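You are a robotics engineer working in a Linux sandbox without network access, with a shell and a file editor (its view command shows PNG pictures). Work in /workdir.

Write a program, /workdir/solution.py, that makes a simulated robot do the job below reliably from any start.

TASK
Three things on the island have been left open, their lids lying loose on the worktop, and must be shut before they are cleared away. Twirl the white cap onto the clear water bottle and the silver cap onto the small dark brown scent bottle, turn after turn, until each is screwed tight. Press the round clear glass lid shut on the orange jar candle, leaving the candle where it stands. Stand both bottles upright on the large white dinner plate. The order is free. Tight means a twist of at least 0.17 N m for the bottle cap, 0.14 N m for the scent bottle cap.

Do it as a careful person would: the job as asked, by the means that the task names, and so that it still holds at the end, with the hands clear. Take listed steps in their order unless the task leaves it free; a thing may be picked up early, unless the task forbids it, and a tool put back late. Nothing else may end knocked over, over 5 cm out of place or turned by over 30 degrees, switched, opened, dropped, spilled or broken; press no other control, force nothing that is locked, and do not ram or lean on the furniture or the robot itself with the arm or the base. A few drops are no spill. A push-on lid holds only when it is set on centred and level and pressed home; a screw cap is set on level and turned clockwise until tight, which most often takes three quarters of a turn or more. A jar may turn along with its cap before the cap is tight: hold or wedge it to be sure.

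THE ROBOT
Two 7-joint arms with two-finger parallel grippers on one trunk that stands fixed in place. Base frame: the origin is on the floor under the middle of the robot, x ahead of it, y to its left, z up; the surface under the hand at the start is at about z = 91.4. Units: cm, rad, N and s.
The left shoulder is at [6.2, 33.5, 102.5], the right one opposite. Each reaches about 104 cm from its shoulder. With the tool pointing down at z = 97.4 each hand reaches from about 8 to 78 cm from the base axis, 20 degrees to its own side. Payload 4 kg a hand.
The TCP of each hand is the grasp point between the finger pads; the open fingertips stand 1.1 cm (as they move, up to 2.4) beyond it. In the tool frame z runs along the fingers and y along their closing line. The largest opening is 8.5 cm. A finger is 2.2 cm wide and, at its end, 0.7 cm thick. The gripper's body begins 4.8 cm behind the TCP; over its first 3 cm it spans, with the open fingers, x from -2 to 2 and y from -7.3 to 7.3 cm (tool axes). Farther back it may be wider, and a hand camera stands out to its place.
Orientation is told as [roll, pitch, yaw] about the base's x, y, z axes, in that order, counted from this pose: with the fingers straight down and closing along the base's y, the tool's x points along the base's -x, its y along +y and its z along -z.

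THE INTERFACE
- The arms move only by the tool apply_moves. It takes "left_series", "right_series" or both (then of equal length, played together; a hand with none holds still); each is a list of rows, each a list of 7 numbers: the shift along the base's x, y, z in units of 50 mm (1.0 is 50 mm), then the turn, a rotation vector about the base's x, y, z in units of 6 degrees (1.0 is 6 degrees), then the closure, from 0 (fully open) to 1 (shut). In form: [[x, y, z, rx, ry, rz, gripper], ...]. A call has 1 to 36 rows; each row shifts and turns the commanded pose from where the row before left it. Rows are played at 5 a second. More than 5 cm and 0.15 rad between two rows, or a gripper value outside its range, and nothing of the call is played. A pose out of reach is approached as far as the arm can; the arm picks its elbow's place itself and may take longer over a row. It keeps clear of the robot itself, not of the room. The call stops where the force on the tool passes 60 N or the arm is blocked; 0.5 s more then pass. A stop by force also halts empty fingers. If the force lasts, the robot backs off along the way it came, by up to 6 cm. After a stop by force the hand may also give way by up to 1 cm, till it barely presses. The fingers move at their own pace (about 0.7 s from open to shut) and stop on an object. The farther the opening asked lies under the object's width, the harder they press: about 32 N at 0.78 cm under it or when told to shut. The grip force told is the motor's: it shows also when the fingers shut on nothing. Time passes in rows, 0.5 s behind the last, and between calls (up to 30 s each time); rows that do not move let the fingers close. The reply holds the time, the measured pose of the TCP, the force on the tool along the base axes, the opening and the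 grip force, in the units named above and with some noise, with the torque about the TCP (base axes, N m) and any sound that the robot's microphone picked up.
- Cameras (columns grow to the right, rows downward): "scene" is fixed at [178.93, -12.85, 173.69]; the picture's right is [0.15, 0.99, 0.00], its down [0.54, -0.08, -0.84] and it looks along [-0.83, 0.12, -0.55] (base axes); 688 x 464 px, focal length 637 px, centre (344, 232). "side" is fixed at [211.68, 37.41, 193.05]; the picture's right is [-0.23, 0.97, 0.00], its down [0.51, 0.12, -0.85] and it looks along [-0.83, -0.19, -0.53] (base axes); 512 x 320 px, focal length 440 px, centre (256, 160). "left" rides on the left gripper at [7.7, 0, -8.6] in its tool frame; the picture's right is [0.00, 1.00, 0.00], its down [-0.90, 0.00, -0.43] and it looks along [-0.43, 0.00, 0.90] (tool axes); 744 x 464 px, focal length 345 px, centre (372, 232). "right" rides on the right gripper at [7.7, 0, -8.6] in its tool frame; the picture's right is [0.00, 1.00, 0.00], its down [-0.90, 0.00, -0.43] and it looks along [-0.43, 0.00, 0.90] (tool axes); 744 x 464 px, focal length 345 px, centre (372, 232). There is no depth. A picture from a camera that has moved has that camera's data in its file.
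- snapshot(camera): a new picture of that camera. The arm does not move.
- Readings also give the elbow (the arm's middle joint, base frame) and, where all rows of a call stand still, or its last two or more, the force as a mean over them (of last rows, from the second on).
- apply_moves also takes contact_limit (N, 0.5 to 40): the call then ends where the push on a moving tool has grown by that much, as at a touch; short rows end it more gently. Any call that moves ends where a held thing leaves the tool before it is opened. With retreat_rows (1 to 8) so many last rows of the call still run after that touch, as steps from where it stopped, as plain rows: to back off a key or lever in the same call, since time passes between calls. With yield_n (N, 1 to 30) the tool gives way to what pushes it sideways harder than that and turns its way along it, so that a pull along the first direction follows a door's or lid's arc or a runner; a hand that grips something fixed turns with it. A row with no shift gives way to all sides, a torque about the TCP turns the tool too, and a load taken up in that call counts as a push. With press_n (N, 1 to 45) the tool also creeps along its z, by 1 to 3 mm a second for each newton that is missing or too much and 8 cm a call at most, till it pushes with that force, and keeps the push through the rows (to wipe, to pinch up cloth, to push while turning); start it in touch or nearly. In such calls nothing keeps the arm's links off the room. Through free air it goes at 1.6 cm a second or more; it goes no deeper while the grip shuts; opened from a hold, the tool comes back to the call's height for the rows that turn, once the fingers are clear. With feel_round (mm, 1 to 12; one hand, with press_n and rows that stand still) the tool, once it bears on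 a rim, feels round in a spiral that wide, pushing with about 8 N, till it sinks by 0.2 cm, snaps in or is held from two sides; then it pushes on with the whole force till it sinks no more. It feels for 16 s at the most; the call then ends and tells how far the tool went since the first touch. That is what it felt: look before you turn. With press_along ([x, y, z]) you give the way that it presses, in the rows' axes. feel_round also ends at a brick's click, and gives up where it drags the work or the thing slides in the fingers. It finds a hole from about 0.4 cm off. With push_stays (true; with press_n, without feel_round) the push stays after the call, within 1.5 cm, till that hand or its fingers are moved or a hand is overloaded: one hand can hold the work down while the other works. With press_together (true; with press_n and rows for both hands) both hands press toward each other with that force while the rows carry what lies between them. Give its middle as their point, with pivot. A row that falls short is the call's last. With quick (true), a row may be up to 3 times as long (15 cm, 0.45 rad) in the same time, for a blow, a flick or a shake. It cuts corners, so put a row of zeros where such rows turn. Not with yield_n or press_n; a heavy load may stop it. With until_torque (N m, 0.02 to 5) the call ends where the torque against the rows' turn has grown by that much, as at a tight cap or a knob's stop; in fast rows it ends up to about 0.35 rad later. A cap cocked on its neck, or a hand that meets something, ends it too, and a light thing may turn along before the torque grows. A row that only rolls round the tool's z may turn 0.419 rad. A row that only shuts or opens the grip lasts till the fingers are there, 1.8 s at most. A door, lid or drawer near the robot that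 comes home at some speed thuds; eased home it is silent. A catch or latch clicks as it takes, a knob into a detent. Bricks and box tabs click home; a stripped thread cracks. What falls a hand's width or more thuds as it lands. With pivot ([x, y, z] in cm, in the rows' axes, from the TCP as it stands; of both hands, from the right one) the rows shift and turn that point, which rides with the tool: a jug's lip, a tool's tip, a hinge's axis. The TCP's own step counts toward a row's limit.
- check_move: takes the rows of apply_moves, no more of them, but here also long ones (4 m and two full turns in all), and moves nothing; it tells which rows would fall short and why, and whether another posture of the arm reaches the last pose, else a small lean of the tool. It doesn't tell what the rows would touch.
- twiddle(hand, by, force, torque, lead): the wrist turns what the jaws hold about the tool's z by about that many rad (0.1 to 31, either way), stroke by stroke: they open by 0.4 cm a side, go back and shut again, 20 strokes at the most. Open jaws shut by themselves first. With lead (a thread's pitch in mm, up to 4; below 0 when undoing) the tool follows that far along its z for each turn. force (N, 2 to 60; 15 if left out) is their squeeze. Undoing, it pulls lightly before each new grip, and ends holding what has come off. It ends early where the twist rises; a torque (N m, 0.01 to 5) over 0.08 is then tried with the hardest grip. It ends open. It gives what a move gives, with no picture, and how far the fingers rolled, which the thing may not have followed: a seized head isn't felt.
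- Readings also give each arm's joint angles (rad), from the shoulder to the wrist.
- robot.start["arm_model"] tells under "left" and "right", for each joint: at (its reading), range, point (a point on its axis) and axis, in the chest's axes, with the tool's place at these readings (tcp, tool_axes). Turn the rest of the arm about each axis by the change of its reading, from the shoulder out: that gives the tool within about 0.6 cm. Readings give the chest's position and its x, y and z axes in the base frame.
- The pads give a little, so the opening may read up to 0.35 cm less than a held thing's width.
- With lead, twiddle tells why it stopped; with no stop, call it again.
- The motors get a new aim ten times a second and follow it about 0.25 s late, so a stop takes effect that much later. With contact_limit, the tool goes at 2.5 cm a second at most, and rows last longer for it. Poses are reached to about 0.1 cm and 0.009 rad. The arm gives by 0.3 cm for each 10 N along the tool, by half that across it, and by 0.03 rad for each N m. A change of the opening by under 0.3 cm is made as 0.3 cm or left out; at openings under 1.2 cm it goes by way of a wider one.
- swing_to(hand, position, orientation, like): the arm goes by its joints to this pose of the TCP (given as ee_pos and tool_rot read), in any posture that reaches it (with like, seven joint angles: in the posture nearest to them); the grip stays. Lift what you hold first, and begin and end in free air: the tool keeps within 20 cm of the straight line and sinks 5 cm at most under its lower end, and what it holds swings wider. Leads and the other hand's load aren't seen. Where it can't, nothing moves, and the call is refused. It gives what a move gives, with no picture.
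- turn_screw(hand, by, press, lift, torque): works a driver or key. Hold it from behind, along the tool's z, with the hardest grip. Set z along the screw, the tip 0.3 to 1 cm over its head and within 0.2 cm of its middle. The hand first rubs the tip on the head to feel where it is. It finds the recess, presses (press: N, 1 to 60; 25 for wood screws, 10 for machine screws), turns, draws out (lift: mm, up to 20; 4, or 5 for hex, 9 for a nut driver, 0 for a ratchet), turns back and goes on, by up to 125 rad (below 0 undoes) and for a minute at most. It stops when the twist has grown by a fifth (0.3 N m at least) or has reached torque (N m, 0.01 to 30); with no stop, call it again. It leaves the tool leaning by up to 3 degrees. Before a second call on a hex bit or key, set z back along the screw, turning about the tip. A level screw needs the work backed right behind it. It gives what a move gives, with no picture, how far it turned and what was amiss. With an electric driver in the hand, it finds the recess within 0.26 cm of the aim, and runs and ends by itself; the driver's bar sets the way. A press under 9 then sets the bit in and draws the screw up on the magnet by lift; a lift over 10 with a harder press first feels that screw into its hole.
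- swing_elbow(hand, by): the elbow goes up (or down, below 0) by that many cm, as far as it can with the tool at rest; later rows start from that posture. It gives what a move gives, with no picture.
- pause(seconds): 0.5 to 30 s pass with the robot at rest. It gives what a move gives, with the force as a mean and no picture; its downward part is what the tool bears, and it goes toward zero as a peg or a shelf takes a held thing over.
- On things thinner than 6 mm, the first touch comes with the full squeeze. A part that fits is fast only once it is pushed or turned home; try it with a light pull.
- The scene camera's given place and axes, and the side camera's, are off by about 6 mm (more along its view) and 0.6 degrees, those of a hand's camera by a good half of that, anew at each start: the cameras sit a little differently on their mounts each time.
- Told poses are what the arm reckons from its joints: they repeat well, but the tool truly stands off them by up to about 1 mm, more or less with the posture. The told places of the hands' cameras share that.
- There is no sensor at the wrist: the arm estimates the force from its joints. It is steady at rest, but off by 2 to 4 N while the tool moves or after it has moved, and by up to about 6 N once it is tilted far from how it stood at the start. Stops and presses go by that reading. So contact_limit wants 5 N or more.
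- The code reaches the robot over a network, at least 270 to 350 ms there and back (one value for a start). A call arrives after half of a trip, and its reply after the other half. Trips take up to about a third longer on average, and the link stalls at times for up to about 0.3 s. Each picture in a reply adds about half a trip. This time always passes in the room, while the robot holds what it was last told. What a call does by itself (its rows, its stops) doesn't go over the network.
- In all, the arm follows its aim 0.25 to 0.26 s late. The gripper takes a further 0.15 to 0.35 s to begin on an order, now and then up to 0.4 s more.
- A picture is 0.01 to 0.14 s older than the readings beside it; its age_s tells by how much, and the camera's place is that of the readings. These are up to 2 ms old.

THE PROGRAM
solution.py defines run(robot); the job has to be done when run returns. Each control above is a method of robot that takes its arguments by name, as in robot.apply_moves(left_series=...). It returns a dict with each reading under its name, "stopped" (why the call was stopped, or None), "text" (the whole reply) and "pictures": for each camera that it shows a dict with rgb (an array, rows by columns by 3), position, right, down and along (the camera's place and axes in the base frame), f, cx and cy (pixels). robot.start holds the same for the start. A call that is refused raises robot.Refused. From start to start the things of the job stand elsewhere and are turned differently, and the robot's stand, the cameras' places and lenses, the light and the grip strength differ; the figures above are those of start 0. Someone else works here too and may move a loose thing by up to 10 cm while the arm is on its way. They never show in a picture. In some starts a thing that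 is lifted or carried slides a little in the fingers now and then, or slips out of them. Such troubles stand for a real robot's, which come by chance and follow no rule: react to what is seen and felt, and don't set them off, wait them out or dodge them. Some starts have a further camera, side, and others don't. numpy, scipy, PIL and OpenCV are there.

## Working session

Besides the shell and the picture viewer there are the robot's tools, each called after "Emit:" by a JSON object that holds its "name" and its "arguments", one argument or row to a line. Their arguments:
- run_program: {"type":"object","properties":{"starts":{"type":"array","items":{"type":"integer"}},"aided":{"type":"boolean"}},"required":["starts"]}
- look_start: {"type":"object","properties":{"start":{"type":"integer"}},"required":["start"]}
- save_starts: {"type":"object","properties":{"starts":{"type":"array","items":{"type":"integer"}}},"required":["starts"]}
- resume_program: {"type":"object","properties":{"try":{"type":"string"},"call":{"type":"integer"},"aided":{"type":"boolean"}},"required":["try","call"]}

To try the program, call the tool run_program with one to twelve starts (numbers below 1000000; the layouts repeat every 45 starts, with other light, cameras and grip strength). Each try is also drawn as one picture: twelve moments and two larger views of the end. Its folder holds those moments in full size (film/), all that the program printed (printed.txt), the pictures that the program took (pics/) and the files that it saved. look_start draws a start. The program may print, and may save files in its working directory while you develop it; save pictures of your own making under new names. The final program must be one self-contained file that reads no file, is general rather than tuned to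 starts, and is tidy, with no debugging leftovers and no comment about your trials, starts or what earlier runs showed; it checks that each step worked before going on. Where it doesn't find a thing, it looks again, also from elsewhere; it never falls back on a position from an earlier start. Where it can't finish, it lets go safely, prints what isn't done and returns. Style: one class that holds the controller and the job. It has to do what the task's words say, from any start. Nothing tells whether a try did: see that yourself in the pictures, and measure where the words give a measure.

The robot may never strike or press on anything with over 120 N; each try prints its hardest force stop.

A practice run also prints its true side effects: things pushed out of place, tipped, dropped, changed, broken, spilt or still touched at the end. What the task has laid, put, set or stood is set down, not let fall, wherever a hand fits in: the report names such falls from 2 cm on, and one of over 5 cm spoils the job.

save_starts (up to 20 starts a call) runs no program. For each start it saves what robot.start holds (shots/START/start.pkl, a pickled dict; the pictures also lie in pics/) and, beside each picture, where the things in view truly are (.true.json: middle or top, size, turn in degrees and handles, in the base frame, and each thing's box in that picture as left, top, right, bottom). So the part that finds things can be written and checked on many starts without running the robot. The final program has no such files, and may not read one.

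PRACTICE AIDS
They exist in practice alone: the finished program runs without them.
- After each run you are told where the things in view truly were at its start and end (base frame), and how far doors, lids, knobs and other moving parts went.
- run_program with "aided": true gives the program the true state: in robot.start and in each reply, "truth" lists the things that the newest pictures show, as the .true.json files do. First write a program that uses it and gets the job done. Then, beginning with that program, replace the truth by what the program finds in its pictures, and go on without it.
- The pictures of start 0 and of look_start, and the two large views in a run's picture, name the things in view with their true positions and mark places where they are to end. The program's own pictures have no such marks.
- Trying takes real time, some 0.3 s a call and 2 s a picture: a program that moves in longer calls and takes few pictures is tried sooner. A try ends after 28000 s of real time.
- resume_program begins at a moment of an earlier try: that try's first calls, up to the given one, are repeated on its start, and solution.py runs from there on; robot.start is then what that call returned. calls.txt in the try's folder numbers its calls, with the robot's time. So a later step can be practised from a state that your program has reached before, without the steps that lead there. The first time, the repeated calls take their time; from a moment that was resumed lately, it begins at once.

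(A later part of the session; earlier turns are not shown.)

```bash
cd /workdir; sed -n 1,75p runs/014_start8/printed.txt | cut -c1-260
```

```text
  #1 t=5 survey/fly l  p=[42.09, 17.9, 133.99] w=8.51 gf=0 F=[-0.9, 0.0, 0.3] q=[0.5, -0.0, 0.0, 1.0, 0.1, 1.7, -0.2]  (7s)
  #3 t=8 survey/fly l  p=[68.01, 12.08, 130.97] w=8.51 gf=0 F=[-0.4, 1.1, 1.7] q=[0.4, 0.3, 0.1, 0.9, 0.0, 1.1, -0.1]  (3s)
  #5 t=12 fly/swing l  p=[29.1, 60.63, 128.37] w=8.51 gf=0 F=[1.3, 1.1, 0.2] q=[-0.7, -0.0, 0.2, 1.1, 0.0, 1.8, 0.0]  (5s)
  #6 t=17 survey/fly r  p=[42.07, -17.86, 133.97] w=8.51 gf=0 F=[-1.4, -0.3, 1.2] q=[0.5, -0.0, 0.0, 1.0, 0.1, 1.7, -0.2]  (7s)
  #8 t=20 survey/fly r  p=[67.95, -12.02, 130.98] w=8.51 gf=0 F=[0.0, -0.5, 1.2] q=[0.4, 0.3, 0.1, 0.9, 0.0, 1.1, -0.1]  (3s)
   mounts {'left': [-0.35, 0.25, 0.36, -0.16, -0.07, -0.1], 'right': [-0.12, -0.16, -0.12, -0.31, -0.02, 0.07]}
   found dinner plate [84.8, 24.2, 91.4] s=1.30 err=[-0.15, -0.05, 0.0]
   found jar candle [54.4, -6.8, 91.4] s=1.21 err=[-0.15, 0.05, 0.0]
   found scent bottle [38.8, -13.0, 91.4] s=1.21 err=[-0.15, -0.05, 0.0] yaw err -0
   found water bottle [56.6, -38.4, 91.4] s=1.13 err=[-0.15, 0.0, 0.0]
   found glass lid [74.8, -30.0, 91.4] s=1.29 err=[-0.25, 0.0, 0.0]
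   found white cap [36.7, -30.0, 91.4] s=1.28 err=[-0.15, 0.05, 0.0]
   found silver cap [36.6, 10.0, 91.4] s=1.29 err=[-0.25, -0.05, 0.0]
   missing [] 17s
  #10 t=44 take/fly r  p=[38.71, -13.09, 124.46] w=8.51 gf=0 F=[0.4, 0.5, 1.4] q=[0.8, 0.2, 0.3, 1.0, -0.1, 2.0, -1.7]  (24s)
  #11 t=45 take/set_jaws r  p=[38.75, -13.13, 124.43] w=7.40 gf=0 F=[-0.2, 0.0, 1.7] q=[0.8, 0.2, 0.3, 1.0, -0.1, 2.0, -1.7]  (2s)
  #14 t=48 move/take r  p=[38.77, -12.98, 107.03] w=7.40 gf=0 F=[0.1, 0.8, 2.2] q=[0.8, 0.2, 0.3, 1.6, -0.0, 1.4, -1.7]  (3s)
   saw scent bottle [38.9, -13.0, 91.4] s=1.23 err=[0.0, 0.0, 0.0] yaw err -0
  #16 t=51 move/take r  p=[38.88, -13.02, 100.24] w=7.40 gf=0 F=[0.5, 1.1, 2.9] q=[0.8, 0.2, 0.3, 1.8, -0.1, 1.2, -1.7]  (3s)
  #17 t=52 take/settle r  p=[38.91, -12.98, 100.15] w=7.40 gf=0 F=[0.6, 0.7, 2.3] q=[0.8, 0.2, 0.3, 1.8, -0.1, 1.2, -1.7]  (2s)
  #18 t=53 shut_on/set_jaws r  p=[38.88, -12.99, 100.15] w=4.45 gf=38 F=[-0.7, 0.0, 2.5] q=[0.8, 0.2, 0.3, 1.8, -0.1, 1.2, -1.7]  (3s)
  #19 t=57 deliver/carry r  p=[38.83, -13.03, 102.61] w=4.45 gf=37 F=[-0.7, 0.5, -0.1] q=[0.7, 0.2, 0.2, 1.7, -0.0, 1.2, -0.6]  (9s)
  #22 t=61 touch_down/lower r {'contact_limit': 6.0} p=[38.78, -13.06, 100.17] w=4.45 gf=37 F=[1.2, 0.5, 1.6] q=[0.7, 0.2, 0.2, 1.8, -0.0, 1.2, -0.6] stopped in row 9 (right hand): touch (7s)
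  #23 t=62 let_go/set_jaws r  p=[38.79, -13.07, 100.18] w=7.40 gf=0 F=[1.2, 0.5, 4.1] q=[0.7, 0.2, 0.2, 1.8, -0.0, 1.2, -0.6]  (3s)
  #24 t=64 deliver/let_go r  p=[38.8, -13.01, 107.25] w=7.40 gf=0 F=[1.1, 0.3, 3.0] q=[0.7, 0.2, 0.2, 1.6, -0.0, 1.4, -0.6]  (3s)
   saw scent bottle [38.7, -13.0, 91.4] s=1.09 err=[-0.19, 0.15, -0.05] yaw err -4
  #26 t=66 deliver/rise r  p=[38.79, -12.97, 124.3] w=7.40 gf=0 F=[0.5, 0.0, 1.3] q=[0.7, 0.2, 0.2, 1.0, -0.0, 2.0, -0.6]  (3s)
  #27 t=80 fly/swing r  p=[37.71, -20.93, 124.42] w=7.40 gf=0 F=[-1.5, -0.7, 2.6] q=[-0.6, 0.1, 0.0, 1.9, 2.0, -1.9, -1.0]  (17s)
  #28 t=82 take/set_jaws r  p=[37.71, -20.91, 124.42] w=8.51 gf=0 F=[-1.6, -0.7, 2.5] q=[-0.6, 0.1, 0.0, 1.9, 2.0, -1.9, -1.0]  (3s)
  #31 t=85 cap_bottle/take r  p=[37.7, -20.87, 98.31] w=8.51 gf=0 F=[-1.3, -0.3, 4.7] q=[-0.6, 0.7, 0.0, 2.2, 2.0, -1.5, -0.2]  (4s)
   saw scent bottle [38.7, -12.8, 91.4] s=0.97 err=[-0.19, 0.35, -0.05] yaw err 6
  #33 t=88 cap_bottle/take r  p=[38.72, -12.78, 96.97] w=8.51 gf=0 F=[-2.3, -2.2, 2.9] q=[-0.4, 0.7, -0.1, 2.1, 2.0, -1.4, -0.3]  (5s)
  #34 t=90 take/settle r  p=[38.7, -12.82, 96.86] w=8.51 gf=0 F=[-3.0, -1.9, 3.9] q=[-0.4, 0.8, -0.1, 2.2, 2.0, -1.4, -0.2]  (3s)
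  #35 t=91 shut_on/set_jaws r  p=[38.73, -12.83, 96.87] w=7.13 gf=36 F=[-2.2, -1.9, 4.7] q=[-0.4, 0.8, -0.1, 2.2, 2.0, -1.4, -0.2]  (3s)
  #36 t=95 fly/swing l  p=[36.51, 9.88, 124.44] w=8.51 gf=0 F=[0.8, 1.7, 0.9] q=[0.6, 0.2, -0.0, 1.0, 0.0, 2.0, -0.0]  (10s)
  #37 t=97 take/set_jaws l  p=[36.54, 9.9, 124.42] w=4.52 gf=0 F=[0.8, 2.0, 0.8] q=[0.6, 0.2, -0.0, 1.0, 0.0, 2.0, -0.0]  (4s)
  #40 t=100 cap_bottle/take l  p=[36.55, 10.02, 97.46] w=4.52 gf=0 F=[0.4, 0.8, 0.9] q=[0.6, 0.3, -0.0, 1.8, 0.0, 1.1, 0.0]  (5s)
   saw silver cap [36.8, 10.0, 91.4] s=1.44 err=[0.0, 0.0, 0.0]
  #42 t=103 cap_bottle/take l  p=[36.78, 10.05, 94.14] w=4.52 gf=0 F=[-0.1, 1.1, 2.5] q=[0.6, 0.3, -0.0, 1.9, 0.0, 1.0, -0.0]  (4s)
  #43 t=104 take/settle l  p=[36.85, 9.92, 93.95] w=4.52 gf=0 F=[0.0, 0.3, 1.0] q=[0.6, 0.3, -0.1, 1.9, 0.0, 1.0, -0.0]  (2s)
  #44 t=105 shut_on/set_jaws l  p=[36.81, 9.9, 93.93] w=2.68 gf=31 F=[0.4, 1.8, 1.1] q=[0.6, 0.3, -0.1, 1.9, 0.0, 1.0, -0.0]  (5s)
  #45 t=109 cap_bottle/carry l  p=[36.99, -10.33, 109.3] w=2.68 gf=31 F=[0.3, 1.8, 0.1] q=[0.9, 0.6, -0.1, 1.0, 0.1, 1.6, -0.0]  (12s)
   saw scent bottle [38.8, -13.0, 91.4] s=1.07 err=[0.09, 0.13, -0.05] yaw err -1
  #47 t=112 set_cap_on/carry l  p=[38.91, -12.98, 106.85] w=2.68 gf=31 F=[1.0, 0.3, 2.0] q=[0.9, 0.6, -0.1, 0.9, 0.1, 1.6, -0.0]  (5s)
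  #48 t=113 set_cap_on/settle l  p=[38.79, -13.02, 106.87] w=2.68 gf=32 F=[2.2, 0.0, 0.7] q=[0.9, 0.6, -0.1, 0.9, 0.1, 1.6, -0.0]  (2s)
  #49 t=116 set_cap_on/lower l {'contact_limit': 6.0} p=[38.77, -13.08, 105.26] w=2.68 gf=32 F=[0.3, 0.2, 1.4] q=[0.9, 0.6, -0.1, 0.9, 0.1, 1.6, -0.0] stopped in row 11 (left hand): touch (9s)
  #50 t=146 cap_bottle/twirl l {'by': 12.0, 'torque': 0.29000000000000004, 'lead': 3.0} p=[38.74, -12.99, 105.01] w=4.09 gf=0 F=[0.2, 0.3, 1.1] q=[0.8, 0.7, -0.3, 0.9, 0.2, 1.6, 0.6] fingers rolled: 4.712; strokes: 4; stopped: the twist at the wrist rose to th
  #51 t=147 shut_a_bottle/cap_bottle l  p=[38.75, -12.95, 108.93] w=4.03 gf=0 F=[0.1, 0.7, -0.6] q=[0.8, 0.7, -0.3, 0.8, 0.2, 1.7, 0.6]  (4s)
  #52 t=149 fly/rise l  p=[38.7, -13.03, 124.49] w=4.03 gf=0 F=[1.6, -0.2, -0.6] q=[0.8, 0.4, -0.3, 0.7, 0.2, 1.6, 0.6]  (4s)
  #53 t=154 fly/swing l  p=[29.09, 60.59, 128.44] w=4.09 gf=0 F=[1.5, 0.7, 1.1] q=[-0.7, -0.0, 0.2, 1.1, -0.0, 1.8, 0.0]  (14s)
  #54 t=155 let_go/set_jaws r  p=[38.7, -12.79, 96.87] w=8.51 gf=0 F=[-1.8, -1.1, 3.6] q=[-0.4, 0.8, -0.1, 2.2, 2.0, -1.4, -0.2]  (3s)
  #55 t=158 cap_bottle/let_go r  p=[39.08, -20.81, 98.36] w=8.51 gf=0 F=[-1.3, -1.2, 3.1] q=[-0.5, 0.7, -0.0, 2.0, 2.1, -1.5, -0.3]  (3s)
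  #56 t=160 cap_bottle/rise r  p=[39.1, -20.73, 124.37] w=8.51 gf=0 F=[-2.1, 0.5, 4.2] q=[-0.5, 0.3, -0.1, 1.7, 2.0, -1.9, -1.0]  (3s)
  #57 t=172 fly/swing r  p=[29.17, -60.55, 128.44] w=8.51 gf=0 F=[0.6, 1.1, 0.8] q=[-0.8, -0.0, 0.1, 1.1, 0.0, 1.8, 0.0]  (13s)
  #58 t=184 fly/swing l  p=[38.19, -4.69, 124.38] w=4.09 gf=0 F=[0.8, -0.1, -0.4] q=[0.2, 0.1, -0.1, 2.0, 1.6, -1.2, -1.1]  (14s)
  #59 t=185 take/set_jaws l  p=[38.18, -4.69, 124.4] w=8.48 gf=0 F=[0.8, -0.1, -0.4] q=[0.2, 0.1, -0.1, 2.0, 1.6, -1.2, -1.1]  (2s)
  #62 t=189 move/take l  p=[38.27, -4.78, 98.33] w=8.48 gf=0 F=[0.3, -0.1, 0.6] q=[0.2, 0.7, -0.0, 2.3, 1.3, -1.3, -0.2]  (3s)
   saw scent bottle [38.8, -13.2, 91.4] s=1.07 err=[0.06, -0.11, -0.05] yaw err 1
  #64 t=192 move/take l  p=[38.76, -13.25, 96.99] w=8.48 gf=0 F=[0.0, 1.0, -1.0] q=[0.4, 0.8, -0.1, 2.1, 1.2, -1.2, -0.2]  (3s)
  #65 t=193 take/settle l  p=[38.8, -13.22, 96.9] w=8.48 gf=0 F=[-0.1, 0.5, -0.9] q=[0.4, 0.8, -0.1, 2.1, 1.2, -1.2, -0.2]  (1s)
  #66 t=194 shut_on/set_jaws l  p=[38.81, -13.2, 96.9] w=7.16 gf=37 F=[-0.1, 0.5, 1.0] q=[0.4, 0.8, -0.1, 2.1, 1.2, -1.2, -0.2]  (4s)
  #67 t=196 deliver/carry l  p=[38.8, -12.97, 105.45] w=6.08 gf=0 F=[0.7, -0.4, 0.2] q=[0.4, 0.5, -0.1, 2.1, 1.3, -1.1, -0.5] stopped in row 5 (left hand): the held thing left the tool; the commanded pose is now the measured one (4s)
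Setback: the left hand did not arrive: stopped in row 5 (left hand): the held thing left the tool; the commanded pose is now the measured one.
  #68 t=198 let_go/set_jaws l  p=[38.8, -12.97, 105.45] w=8.48 gf=0 F=[0.2, -0.3, -0.5] q=[0.4, 0.5, -0.1, 2.1, 1.3, -1.1, -0.5]  (2s)
  #69 t=200 put_down/let_go l  p=[38.71, -4.92, 106.96] w=8.48 gf=0 F=[0.2, -2.3, -1.7] q=[0.2, 0.4, -0.1, 2.2, 1.5, -1.3, -0.5]  (4s)
  #70 t=202 clear_hands/rise l  p=[38.69, -4.98, 124.31] w=8.48 gf=0 F=[-0.1, -0.2, 1.6] q=[0.2, 0.1, -0.1, 1.9, 1.7, -1.3, -1.2]  (3s)
  #71 t=212 fly/swing l  p=[41.98, 17.93, 133.95] w=8.48 gf=0 F=[0.4, 1.3, 1.0] q=[0.4, -0.0, -0.1, 1.0, 0.1, 1.7, -0.2]  (14s)
  #73 t=215 survey/fly l  p=[68.0, 12.03, 131.13] w=8.48 gf=0 F=[0.5, 1.2, 0.0] q=[0.4, 0.3, 0.0, 0.9, 0.1, 1.1, -0.1]  (4s)
  #75 t=220 fly/swing l  p=[29.17, 60.6, 128.4] w=8.48 gf=0 F=[0.7, 0.4, 1.2] q=[-0.7, -0.0, 0.2, 1.1, -0.0, 1.8, 0.0]  (10s)
  #76 t=224 fly/swing r  p=[42.03, -17.99, 134.0] w=8.51 gf=0 F=[-0.3, -1.8, 2.4] q=[0.3, -0.0, -0.2, 1.0, 0.1, 1.7, -0.2]  (6s)
  #78 t=227 survey/fly r  p=[68.08, -11.92, 130.89] w=8.51 gf=0 F=[-0.5, -0.7, 2.7] q=[0.3, 0.4, -0.2, 0.9, 0.2, 1.2, -0.2]  (3s)
   mounts {'left': [-0.35, 0.25, 0.36, -0.16, -0.07, -0.1], 'right': [-0.12, -0.16, -0.12, -0.31, -0.02, 0.07], 'scene': [0.51, 0.1, 0.52, 0.38, -0.12, 0.04]}
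   found dinner plate [84.8, 24.2, 91.4] s=1.33 err=[-0.15, 0.0, 0.0]
   found jar candle [54.4, -6.8, 91.4] s=1.18 err=[-0.05, 0.05, 0.0]
   found scent bottle [39.2, -12.8, 91.4] s=1.32 err=[-0.05, 0.0, 0.0] yaw err -1
```

```bash
cd /workdir; for s in 2 3 4 5 7 8; do echo == $s; grep -n "shut_on\|left the tool\|SLID\|TILTED" runs/014_start$s/printed.txt | cut -c1-200; done; ls runs/014_start4; cat runs/014_start4/*.txt | grep -v "^  #\|^   " | tail -30
```

```text
== 2
22:  #19 t=64 shut_on/set_jaws l  p=[44.48, -24.18, 98.08] w=5.28 gf=33 F=[-0.1, 0.2, 0.2] q=[0.9, 0.7, 0.1, 2.0, 0.4, -1.1, -0.2]  (5s)
28:  #27 t=82 shut_on/set_jaws r  p=[32.27, -24.97, 94.07] w=3.12 gf=38 F=[0.2, -2.0, 0.6] q=[0.2, 0.1, -0.1, 2.2, 0.0, 0.9, -2.8]  (3s)
57:  #62 t=199 shut_on/set_jaws l  p=[48.33, 20.23, 100.24] w=4.51 gf=42 F=[-1.0, -0.4, 2.5] q=[0.3, 0.4, 0.0, 1.6, -0.0, 1.2, -2.2]  (3s)
70:  #79 t=236 shut_on/set_jaws r  p=[48.31, 20.15, 96.85] w=7.15 gf=40 F=[-2.9, 2.6, 1.6] q=[0.7, 0.8, -0.0, 2.0, 0.6, -1.1, -0.2]  (2s)
76:  #87 t=254 shut_on/set_jaws l  p=[32.12, 14.99, 94.09] w=2.68 gf=38 F=[-0.2, -1.1, 0.5] q=[0.6, 0.2, -0.0, 2.1, 0.0, 0.9, 2.4]  (4s)
== 3
20:  #17 t=57 shut_on/set_jaws l  p=[44.78, -17.77, 98.21] w=5.76 gf=22 F=[-1.0, -0.7, 1.6] q=[0.8, 0.7, -0.1, 2.2, -0.0, -1.2, 0.1]  (3s)
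31:  #32 t=79 shut_on/set_jaws l  p=[44.41, -13.75, 98.06] w=5.72 gf=21 F=[-1.7, -0.6, 3.9] q=[0.8, 0.7, -0.1, 2.3, -0.0, -1.3, 0.1]  (10s)
38:  #41 t=91 shut_on/set_jaws r  p=[39.45, -25.11, 94.02] w=3.12 gf=22 F=[-0.9, 0.2, 0.1] q=[-0.1, 0.2, -0.3, 2.0, 0.1, 0.9, -0.4]  (5s)
62:  #71 t=192 shut_on/set_jaws r  p=[66.72, -6.39, 97.0] w=4.44 gf=22 F=[1.9, 1.6, 0.2] q=[0.7, 0.8, 0.0, 2.1, -0.6, -1.1, 0.2]  (2s)
74:  #87 t=214 shut_on/set_jaws r  p=[56.29, 6.38, 96.79] w=4.44 gf=24 F=[-0.5, 1.9, 0.5] q=[0.6, 0.7, -0.2, 2.2, -0.1, -1.2, 0.1]  (4s)
81:  #96 t=230 shut_on/set_jaws l  p=[39.45, 15.12, 94.03] w=2.68 gf=21 F=[0.0, -1.5, 0.5] q=[0.5, 0.3, -0.0, 1.9, 0.0, 1.0, -0.0]  (4s)
== 4
21:  #18 t=59 shut_on/set_jaws l  p=[45.27, -8.2, 98.05] w=5.80 gf=20 F=[2.0, 1.6, 1.1] q=[0.1, 1.0, -0.2, 1.4, -1.2, 1.5, 2.4]  (3s)
28:  #27 t=74 shut_on/set_jaws r  p=[47.84, -20.06, 93.96] w=3.12 gf=20 F=[1.1, 0.9, 2.5] q=[0.3, 0.4, -0.0, 1.7, 0.0, 1.0, -0.0]  (4s)
54:  #59 t=184 shut_on/set_jaws r  p=[40.24, 10.98, 97.0] w=4.44 gf=20 F=[-0.9, 2.0, -1.0] q=[0.7, 0.7, 0.2, 2.4, 0.7, -1.4, -0.1]  (3s)
61:  #68 t=199 shut_on/set_jaws l  p=[48.08, 20.12, 94.08] w=2.67 gf=19 F=[-0.7, 0.1, 0.4] q=[0.3, 0.4, -0.0, 1.7, 0.0, 1.0, -0.4]  (3s)
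71:  #78 t=254 deliver/carry r  p=[42.83, 11.12, 103.74] w=3.44 gf=0 F=[-4.0, 2.4, 0.3] q=[0.6, 0.5, 0.1, 2.3, 0.8, -1.2, -0.3] stopped in row 6 (right hand): the held thing left the tool; the command
72:Setback: the right hand did not arrive: stopped in row 6 (right hand): the held thing left the tool; the commanded pose is now the measured one.
98:  #103 t=332 shut_on/set_jaws l  p=[40.5, 12.88, 96.9] w=4.44 gf=21 F=[0.6, 1.7, 0.6] q=[-0.2, 0.8, -0.0, 1.9, 2.1, -1.6, -0.4]  (3s)
== 5
20:  #17 t=62 shut_on/set_jaws l  p=[52.06, -9.53, 98.21] w=5.64 gf=31 F=[-0.4, 0.3, -2.2] q=[0.2, 0.8, -0.1, 1.7, 1.5, -1.2, -0.6]  (3s)
27:  #26 t=76 shut_on/set_jaws r  p=[47.06, -27.16, 93.97] w=3.12 gf=35 F=[3.5, -0.5, 1.9] q=[-0.1, 0.4, -0.3, 1.8, 0.1, 1.0, -0.1]  (5s)
48:  #53 t=159 shut_on/set_jaws l  p=[40.09, 6.01, 100.18] w=4.48 gf=38 F=[-0.6, -0.1, 1.1] q=[0.7, 0.3, -0.0, 1.6, 0.0, 1.2, -1.4]  (3s)
62:  #71 t=203 shut_on/set_jaws r  p=[39.86, 5.91, 96.8] w=4.44 gf=35 F=[0.4, 4.8, 4.6] q=[0.2, 0.8, -0.1, 1.9, 1.7, -1.3, -0.4]  (4s)
68:  #79 t=216 shut_on/set_jaws l  p=[46.99, 12.98, 94.16] w=2.68 gf=32 F=[0.2, 1.0, -0.2] q=[0.4, 0.4, -0.0, 1.6, 0.0, 1.1, -0.7]  (4s)
== 7
20:  #17 t=61 shut_on/set_jaws l  p=[52.45, -31.9, 98.29] w=5.64 gf=29 F=[1.6, 0.4, 1.6] q=[0.9, 0.9, 0.2, 1.7, 0.5, -0.9, -0.4]  (3s)
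27:  #26 t=76 shut_on/set_jaws r  p=[34.48, -24.93, 93.95] w=3.12 gf=34 F=[0.1, 0.2, 0.4] q=[0.0, 0.1, -0.3, 2.1, 0.0, 0.9, 1.3]  (4s)
33:   SLID white cap -0.64
55:  #59 t=238 shut_on/set_jaws l  p=[39.34, 25.56, 100.12] w=4.44 gf=37 F=[-0.6, 0.4, 0.5] q=[0.2, 0.1, 0.0, 1.9, -0.0, 1.1, -1.3]  (3s)
57:   SLID scent bottle 2.74
58:   SLID scent bottle 2.74
71:  #77 t=275 shut_on/set_jaws r  p=[50.38, 24.48, 96.87] w=7.15 gf=36 F=[-1.7, 2.0, -0.4] q=[0.7, 0.8, -0.0, 1.9, 0.6, -1.0, -0.2]  (5s)
95:  #98 t=340 shut_on/set_jaws r  p=[50.46, 24.68, 97.07] w=7.13 gf=36 F=[-4.0, 2.4, 1.3] q=[0.6, 0.8, -0.0, 1.8, 0.8, -1.0, -0.3]  (5s)
102:  #107 t=358 shut_on/set_jaws l  p=[34.35, 14.81, 94.04] w=2.69 gf=32 F=[0.2, 0.4, -0.6] q=[0.5, 0.2, -0.0, 2.0, 0.0, 0.9, 2.1]  (6s)
== 8
21:  #18 t=53 shut_on/set_jaws r  p=[38.88, -12.99, 100.15] w=4.45 gf=38 F=[-0.7, 0.0, 2.5] q=[0.8, 0.2, 0.3, 1.8, -0.1, 1.2, -1.7]  (3s)
34:  #35 t=91 shut_on/set_jaws r  p=[38.73, -12.83, 96.87] w=7.13 gf=36 F=[-2.2, -1.9, 4.7] q=[-0.4, 0.8, -0.1, 2.2, 2.0, -1.4, -0.2]  (3s)
41:  #44 t=105 shut_on/set_jaws l  p=[36.81, 9.9, 93.93] w=2.68 gf=31 F=[0.4, 1.8, 1.1] q=[0.6, 0.3, -0.1, 1.9, 0.0, 1.0, -0.0]  (5s)
61:  #66 t=194 shut_on/set_jaws l  p=[38.81, -13.2, 96.9] w=7.16 gf=37 F=[-0.1, 0.5, 1.0] q=[0.4, 0.8, -0.1, 2.1, 1.2, -1.2, -0.2]  (4s)
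62:  #67 t=196 deliver/carry l  p=[38.8, -12.97, 105.45] w=6.08 gf=0 F=[0.7, -0.4, 0.2] q=[0.4, 0.5, -0.1, 2.1, 1.3, -1.1, -0.5] stopped in row 5 (left hand): the held thing left the tool; the command
63:Setback: the left hand did not arrive: stopped in row 5 (left hand): the held thing left the tool; the commanded pose is now the measured one.
85:  #87 t=265 shut_on/set_jaws l  p=[39.26, -12.81, 97.08] w=7.16 gf=38 F=[-0.9, 0.4, 0.7] q=[0.4, 0.8, -0.1, 2.1, 1.3, -1.2, -0.3]  (3s)
100:  #108 t=313 shut_on/set_jaws l  p=[56.41, -37.88, 98.12] w=5.63 gf=30 F=[0.4, 0.6, 0.4] q=[1.1, 1.0, 0.3, 1.4, 0.1, -0.6, -0.3]  (3s)
111:  #123 t=338 shut_on/set_jaws l  p=[55.56, -30.56, 98.24] w=5.40 gf=34 F=[-0.2, -0.3, 0.9] q=[1.1, 0.9, 0.3, 1.7, 0.1, -0.8, -0.3]  (11s)
118:  #132 t=350 shut_on/set_jaws r  p=[36.8, -29.97, 93.92] w=3.11 gf=34 F=[1.1, 1.0, 3.2] q=[-0.2, 0.2, -0.3, 2.1, 0.1, 0.9, -0.8]  (5s)
124:   SLID white cap -0.8
129:   SLID white cap -0.86
134:   SLID white cap -0.98
152:   TILTED white cap [37.8, 14.1, 138.8] 121
154:   TILTED white cap [62.5, 8.6, 134.9] 115
158:   TILTED white cap [31.4, 56.0, 133.9] 124
160:   TILTED white cap [31.4, 56.0, 133.8] 124
171:   TILTED white cap [29.2, 5.8, 133.3] 123
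173:   TILTED white cap [49.1, 24.7, 133.5] 119
175:   TILTED white cap [55.8, -9.4, 133.0] 116
177:   TILTED white cap [76.1, 14.4, 129.6] 108
180:   TILTED white cap [31.5, 56.0, 133.9] 124
182:   TILTED white cap [31.5, 56.0, 133.9] 124
184:   TILTED white cap [31.5, 56.0, 133.9] 124
186:   TILTED white cap [31.5, 56.0, 133.9] 124
198:   TILTED white cap [37.7, 14.3, 138.9] 121
200:   TILTED white cap [62.6, 8.5, 134.7] 115
203:   TILTED white cap [31.5, 56.0, 133.9] 124
205:   TILTED white cap [31.5, 56.0, 133.9] 124
216:   TILTED white cap [29.2, 5.9, 133.3] 124
218:   TILTED white cap [49.0, 24.7, 133.5] 119
220:   TILTED white cap [55.8, -9.3, 133.0] 116
222:   TILTED white cap [76.0, 14.0, 129.6] 108
225:   TILTED white cap [31.5, 56.0, 133.9] 124
227:   TILTED white cap [31.5, 56.0, 133.9] 124
229:   TILTED white cap [31.5, 56.0, 133.9] 124
231:   TILTED white cap [31.5, 56.0, 133.9] 124
243:   TILTED white cap [37.8, 14.2, 138.9] 121
245:   TILTED white cap [62.5, 8.6, 134.8] 115
248:   TILTED white cap [31.5, 56.0, 133.9] 124
250:   TILTED white cap [31.5, 56.0, 133.9] 124
261:   TILTED white cap [29.3, 5.9, 133.4] 124
263:   TILTED white cap [49.2, 24.8, 133.5] 119
265:   TILTED white cap [55.8, -9.3, 133.0] 116
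267:   TILTED white cap [76.0, 14.0, 129.7] 108
270:   TILTED white cap [31.4, 56.0, 133.9] 124
272:   TILTED white cap [31.4, 56.0, 133.9] 124
274:   TILTED white cap [31.4, 56.0, 133.9] 124
276:   TILTED white cap [31.4, 56.0, 133.9] 124
288:   TILTED white cap [37.7, 14.3, 138.8] 121
290:   TILTED white cap [62.5, 8.5, 134.8] 115
293:   TILTED white cap [31.4, 56.0, 133.9] 124
295:   TILTED white cap [31.5, 56.0, 133.9] 124
306:   TILTED white cap [29.3, 5.9, 133.4] 124
308:   TILTED white cap [49.1, 24.8, 133.4] 119
310:   TILTED white cap [55.8, -9.4, 133.0] 116
312:   TILTED white cap [76.1, 14.2, 129.6] 108
315:   TILTED white cap [31.5, 55.9, 133.9] 124
317:   TILTED white cap [31.5, 56.0, 133.8] 124
319:   TILTED white cap [31.5, 56.0, 133.8] 124
321:   TILTED white cap [31.5, 56.0, 133.8] 124
333:   TILTED white cap [37.8, 14.2, 138.9] 121
335:   TILTED white cap [62.5, 8.6, 134.8] 115
338:   TILTED white cap [31.5, 56.0, 133.9] 124
340:   TILTED white cap [31.5, 56.0, 133.9] 124
351:   TILTED white cap [29.2, 5.8, 133.3] 123
353:   TILTED white cap [49.0, 24.7, 133.6] 119
355:   TILTED white cap [55.8, -9.4, 133.0] 116
357:   TILTED white cap [76.1, 14.3, 129.6] 108
360:   TILTED white cap [31.5, 56.0, 133.9] 124
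362:   TILTED white cap [31.5, 56.0, 133.9] 124
364:   TILTED white cap [31.5, 56.0, 133.9] 124
366:   TILTED white cap [31.5, 56.0, 133.9] 124
378:   TILTED white cap [37.8, 14.2, 138.9] 121
380:   TILTED white cap [62.4, 8.5, 134.9] 114
383:   TILTED white cap [31.4, 55.9, 133.8] 124
385:   TILTED white cap [31.4, 55.9, 133.8] 124
396:   TILTED white cap [29.2, 5.9, 133.3] 124
398:   TILTED white cap [49.0, 24.7, 133.5] 119
400:   TILTED white cap [55.8, -9.4, 133.0] 116
402:   TILTED white cap [76.1, 14.4, 129.7] 109
405:   TILTED white cap [31.5, 56.1, 133.9] 125
407:   TILTED white cap [31.5, 56.1, 133.9] 125
409:   TILTED white cap [31.5, 56.1, 133.9] 125
411:   TILTED white cap [31.5, 56.1, 133.9] 125
calls.txt
film
film.png
pics
printed.txt
s_002_left_survey.pkl
s_004_left_survey.pkl
s_007_right_survey.pkl
s_009_right_survey.pkl
s_012_left_watch.pkl
s_013_scene_watch.pkl
s_015_left_confirm.pkl
s_021_right_watch.pkl
s_022_scene_watch.pkl
s_024_right_confirm.pkl
s_029_right_set_cap_on.pkl
s_041_left_watch.pkl
s_042_scene_watch.pkl
s_044_left_watch.pkl
s_045_scene_watch.pkl
s_049_left_confirm.pkl
s_054_right_watch.pkl
s_055_scene_watch.pkl
s_057_right_confirm.pkl
s_062_left_watch.pkl
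s_063_scene_watch.pkl
s_065_left_confirm.pkl
s_070_left_set_cap_on.pkl
s_085_left_survey.pkl
s_087_left_survey.pkl
s_091_right_survey.pkl
s_093_right_survey.pkl
s_097_left_watch.pkl
s_098_scene_watch.pkl
s_100_left_confirm.pkl
s_105_left_watch.pkl
s_106_scene_watch.pkl
s_108_left_watch.pkl
s_109_scene_watch.pkl
s_113_left_confirm.pkl
s_117_right_confirm.pkl
s_119_right_confirm.pkl
s_122_right_watch.pkl
s_123_scene_watch.pkl
s_125_right_confirm.pkl
s_132_right_watch.pkl
s_133_scene_watch.pkl
s_134_right_confirm.pkl
s_143_right_watch.pkl
s_144_scene_watch.pkl
s_146_right_confirm.pkl
s_159_left_survey.pkl
s_161_left_survey.pkl
s_165_right_survey.pkl
s_167_right_survey.pkl
solution.py
start_pics.pkl
start_state.pkl
140 410.4 s apply_moves
141 416.1 s swing_to
142 418.1 s apply_moves
143 418.4 s snapshot
144 419.0 s snapshot
145 421.2 s apply_moves
146 421.5 s snapshot
147 423.7 s apply_moves
148 425.2 s apply_moves
149 428.2 s apply_moves
150 430.3 s apply_moves
151 432.5 s apply_moves
152 434.2 s apply_moves
153 435.5 s apply_moves
154 436.8 s apply_moves
155 438.5 s apply_moves
156 442.7 s swing_to
157 446.3 s swing_to
158 447.9 s apply_moves
159 448.2 s snapshot
160 451.2 s apply_moves
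161 451.6 s snapshot
162 456.8 s swing_to
163 461.1 s swing_to
164 463.2 s apply_moves
165 463.6 s snapshot
166 465.9 s apply_moves
167 466.3 s snapshot
Setback: the right hand did not arrive: stopped in row 6 (right hand): the held thing left the tool; the commanded pose is now the measured one.
The job is done.
```

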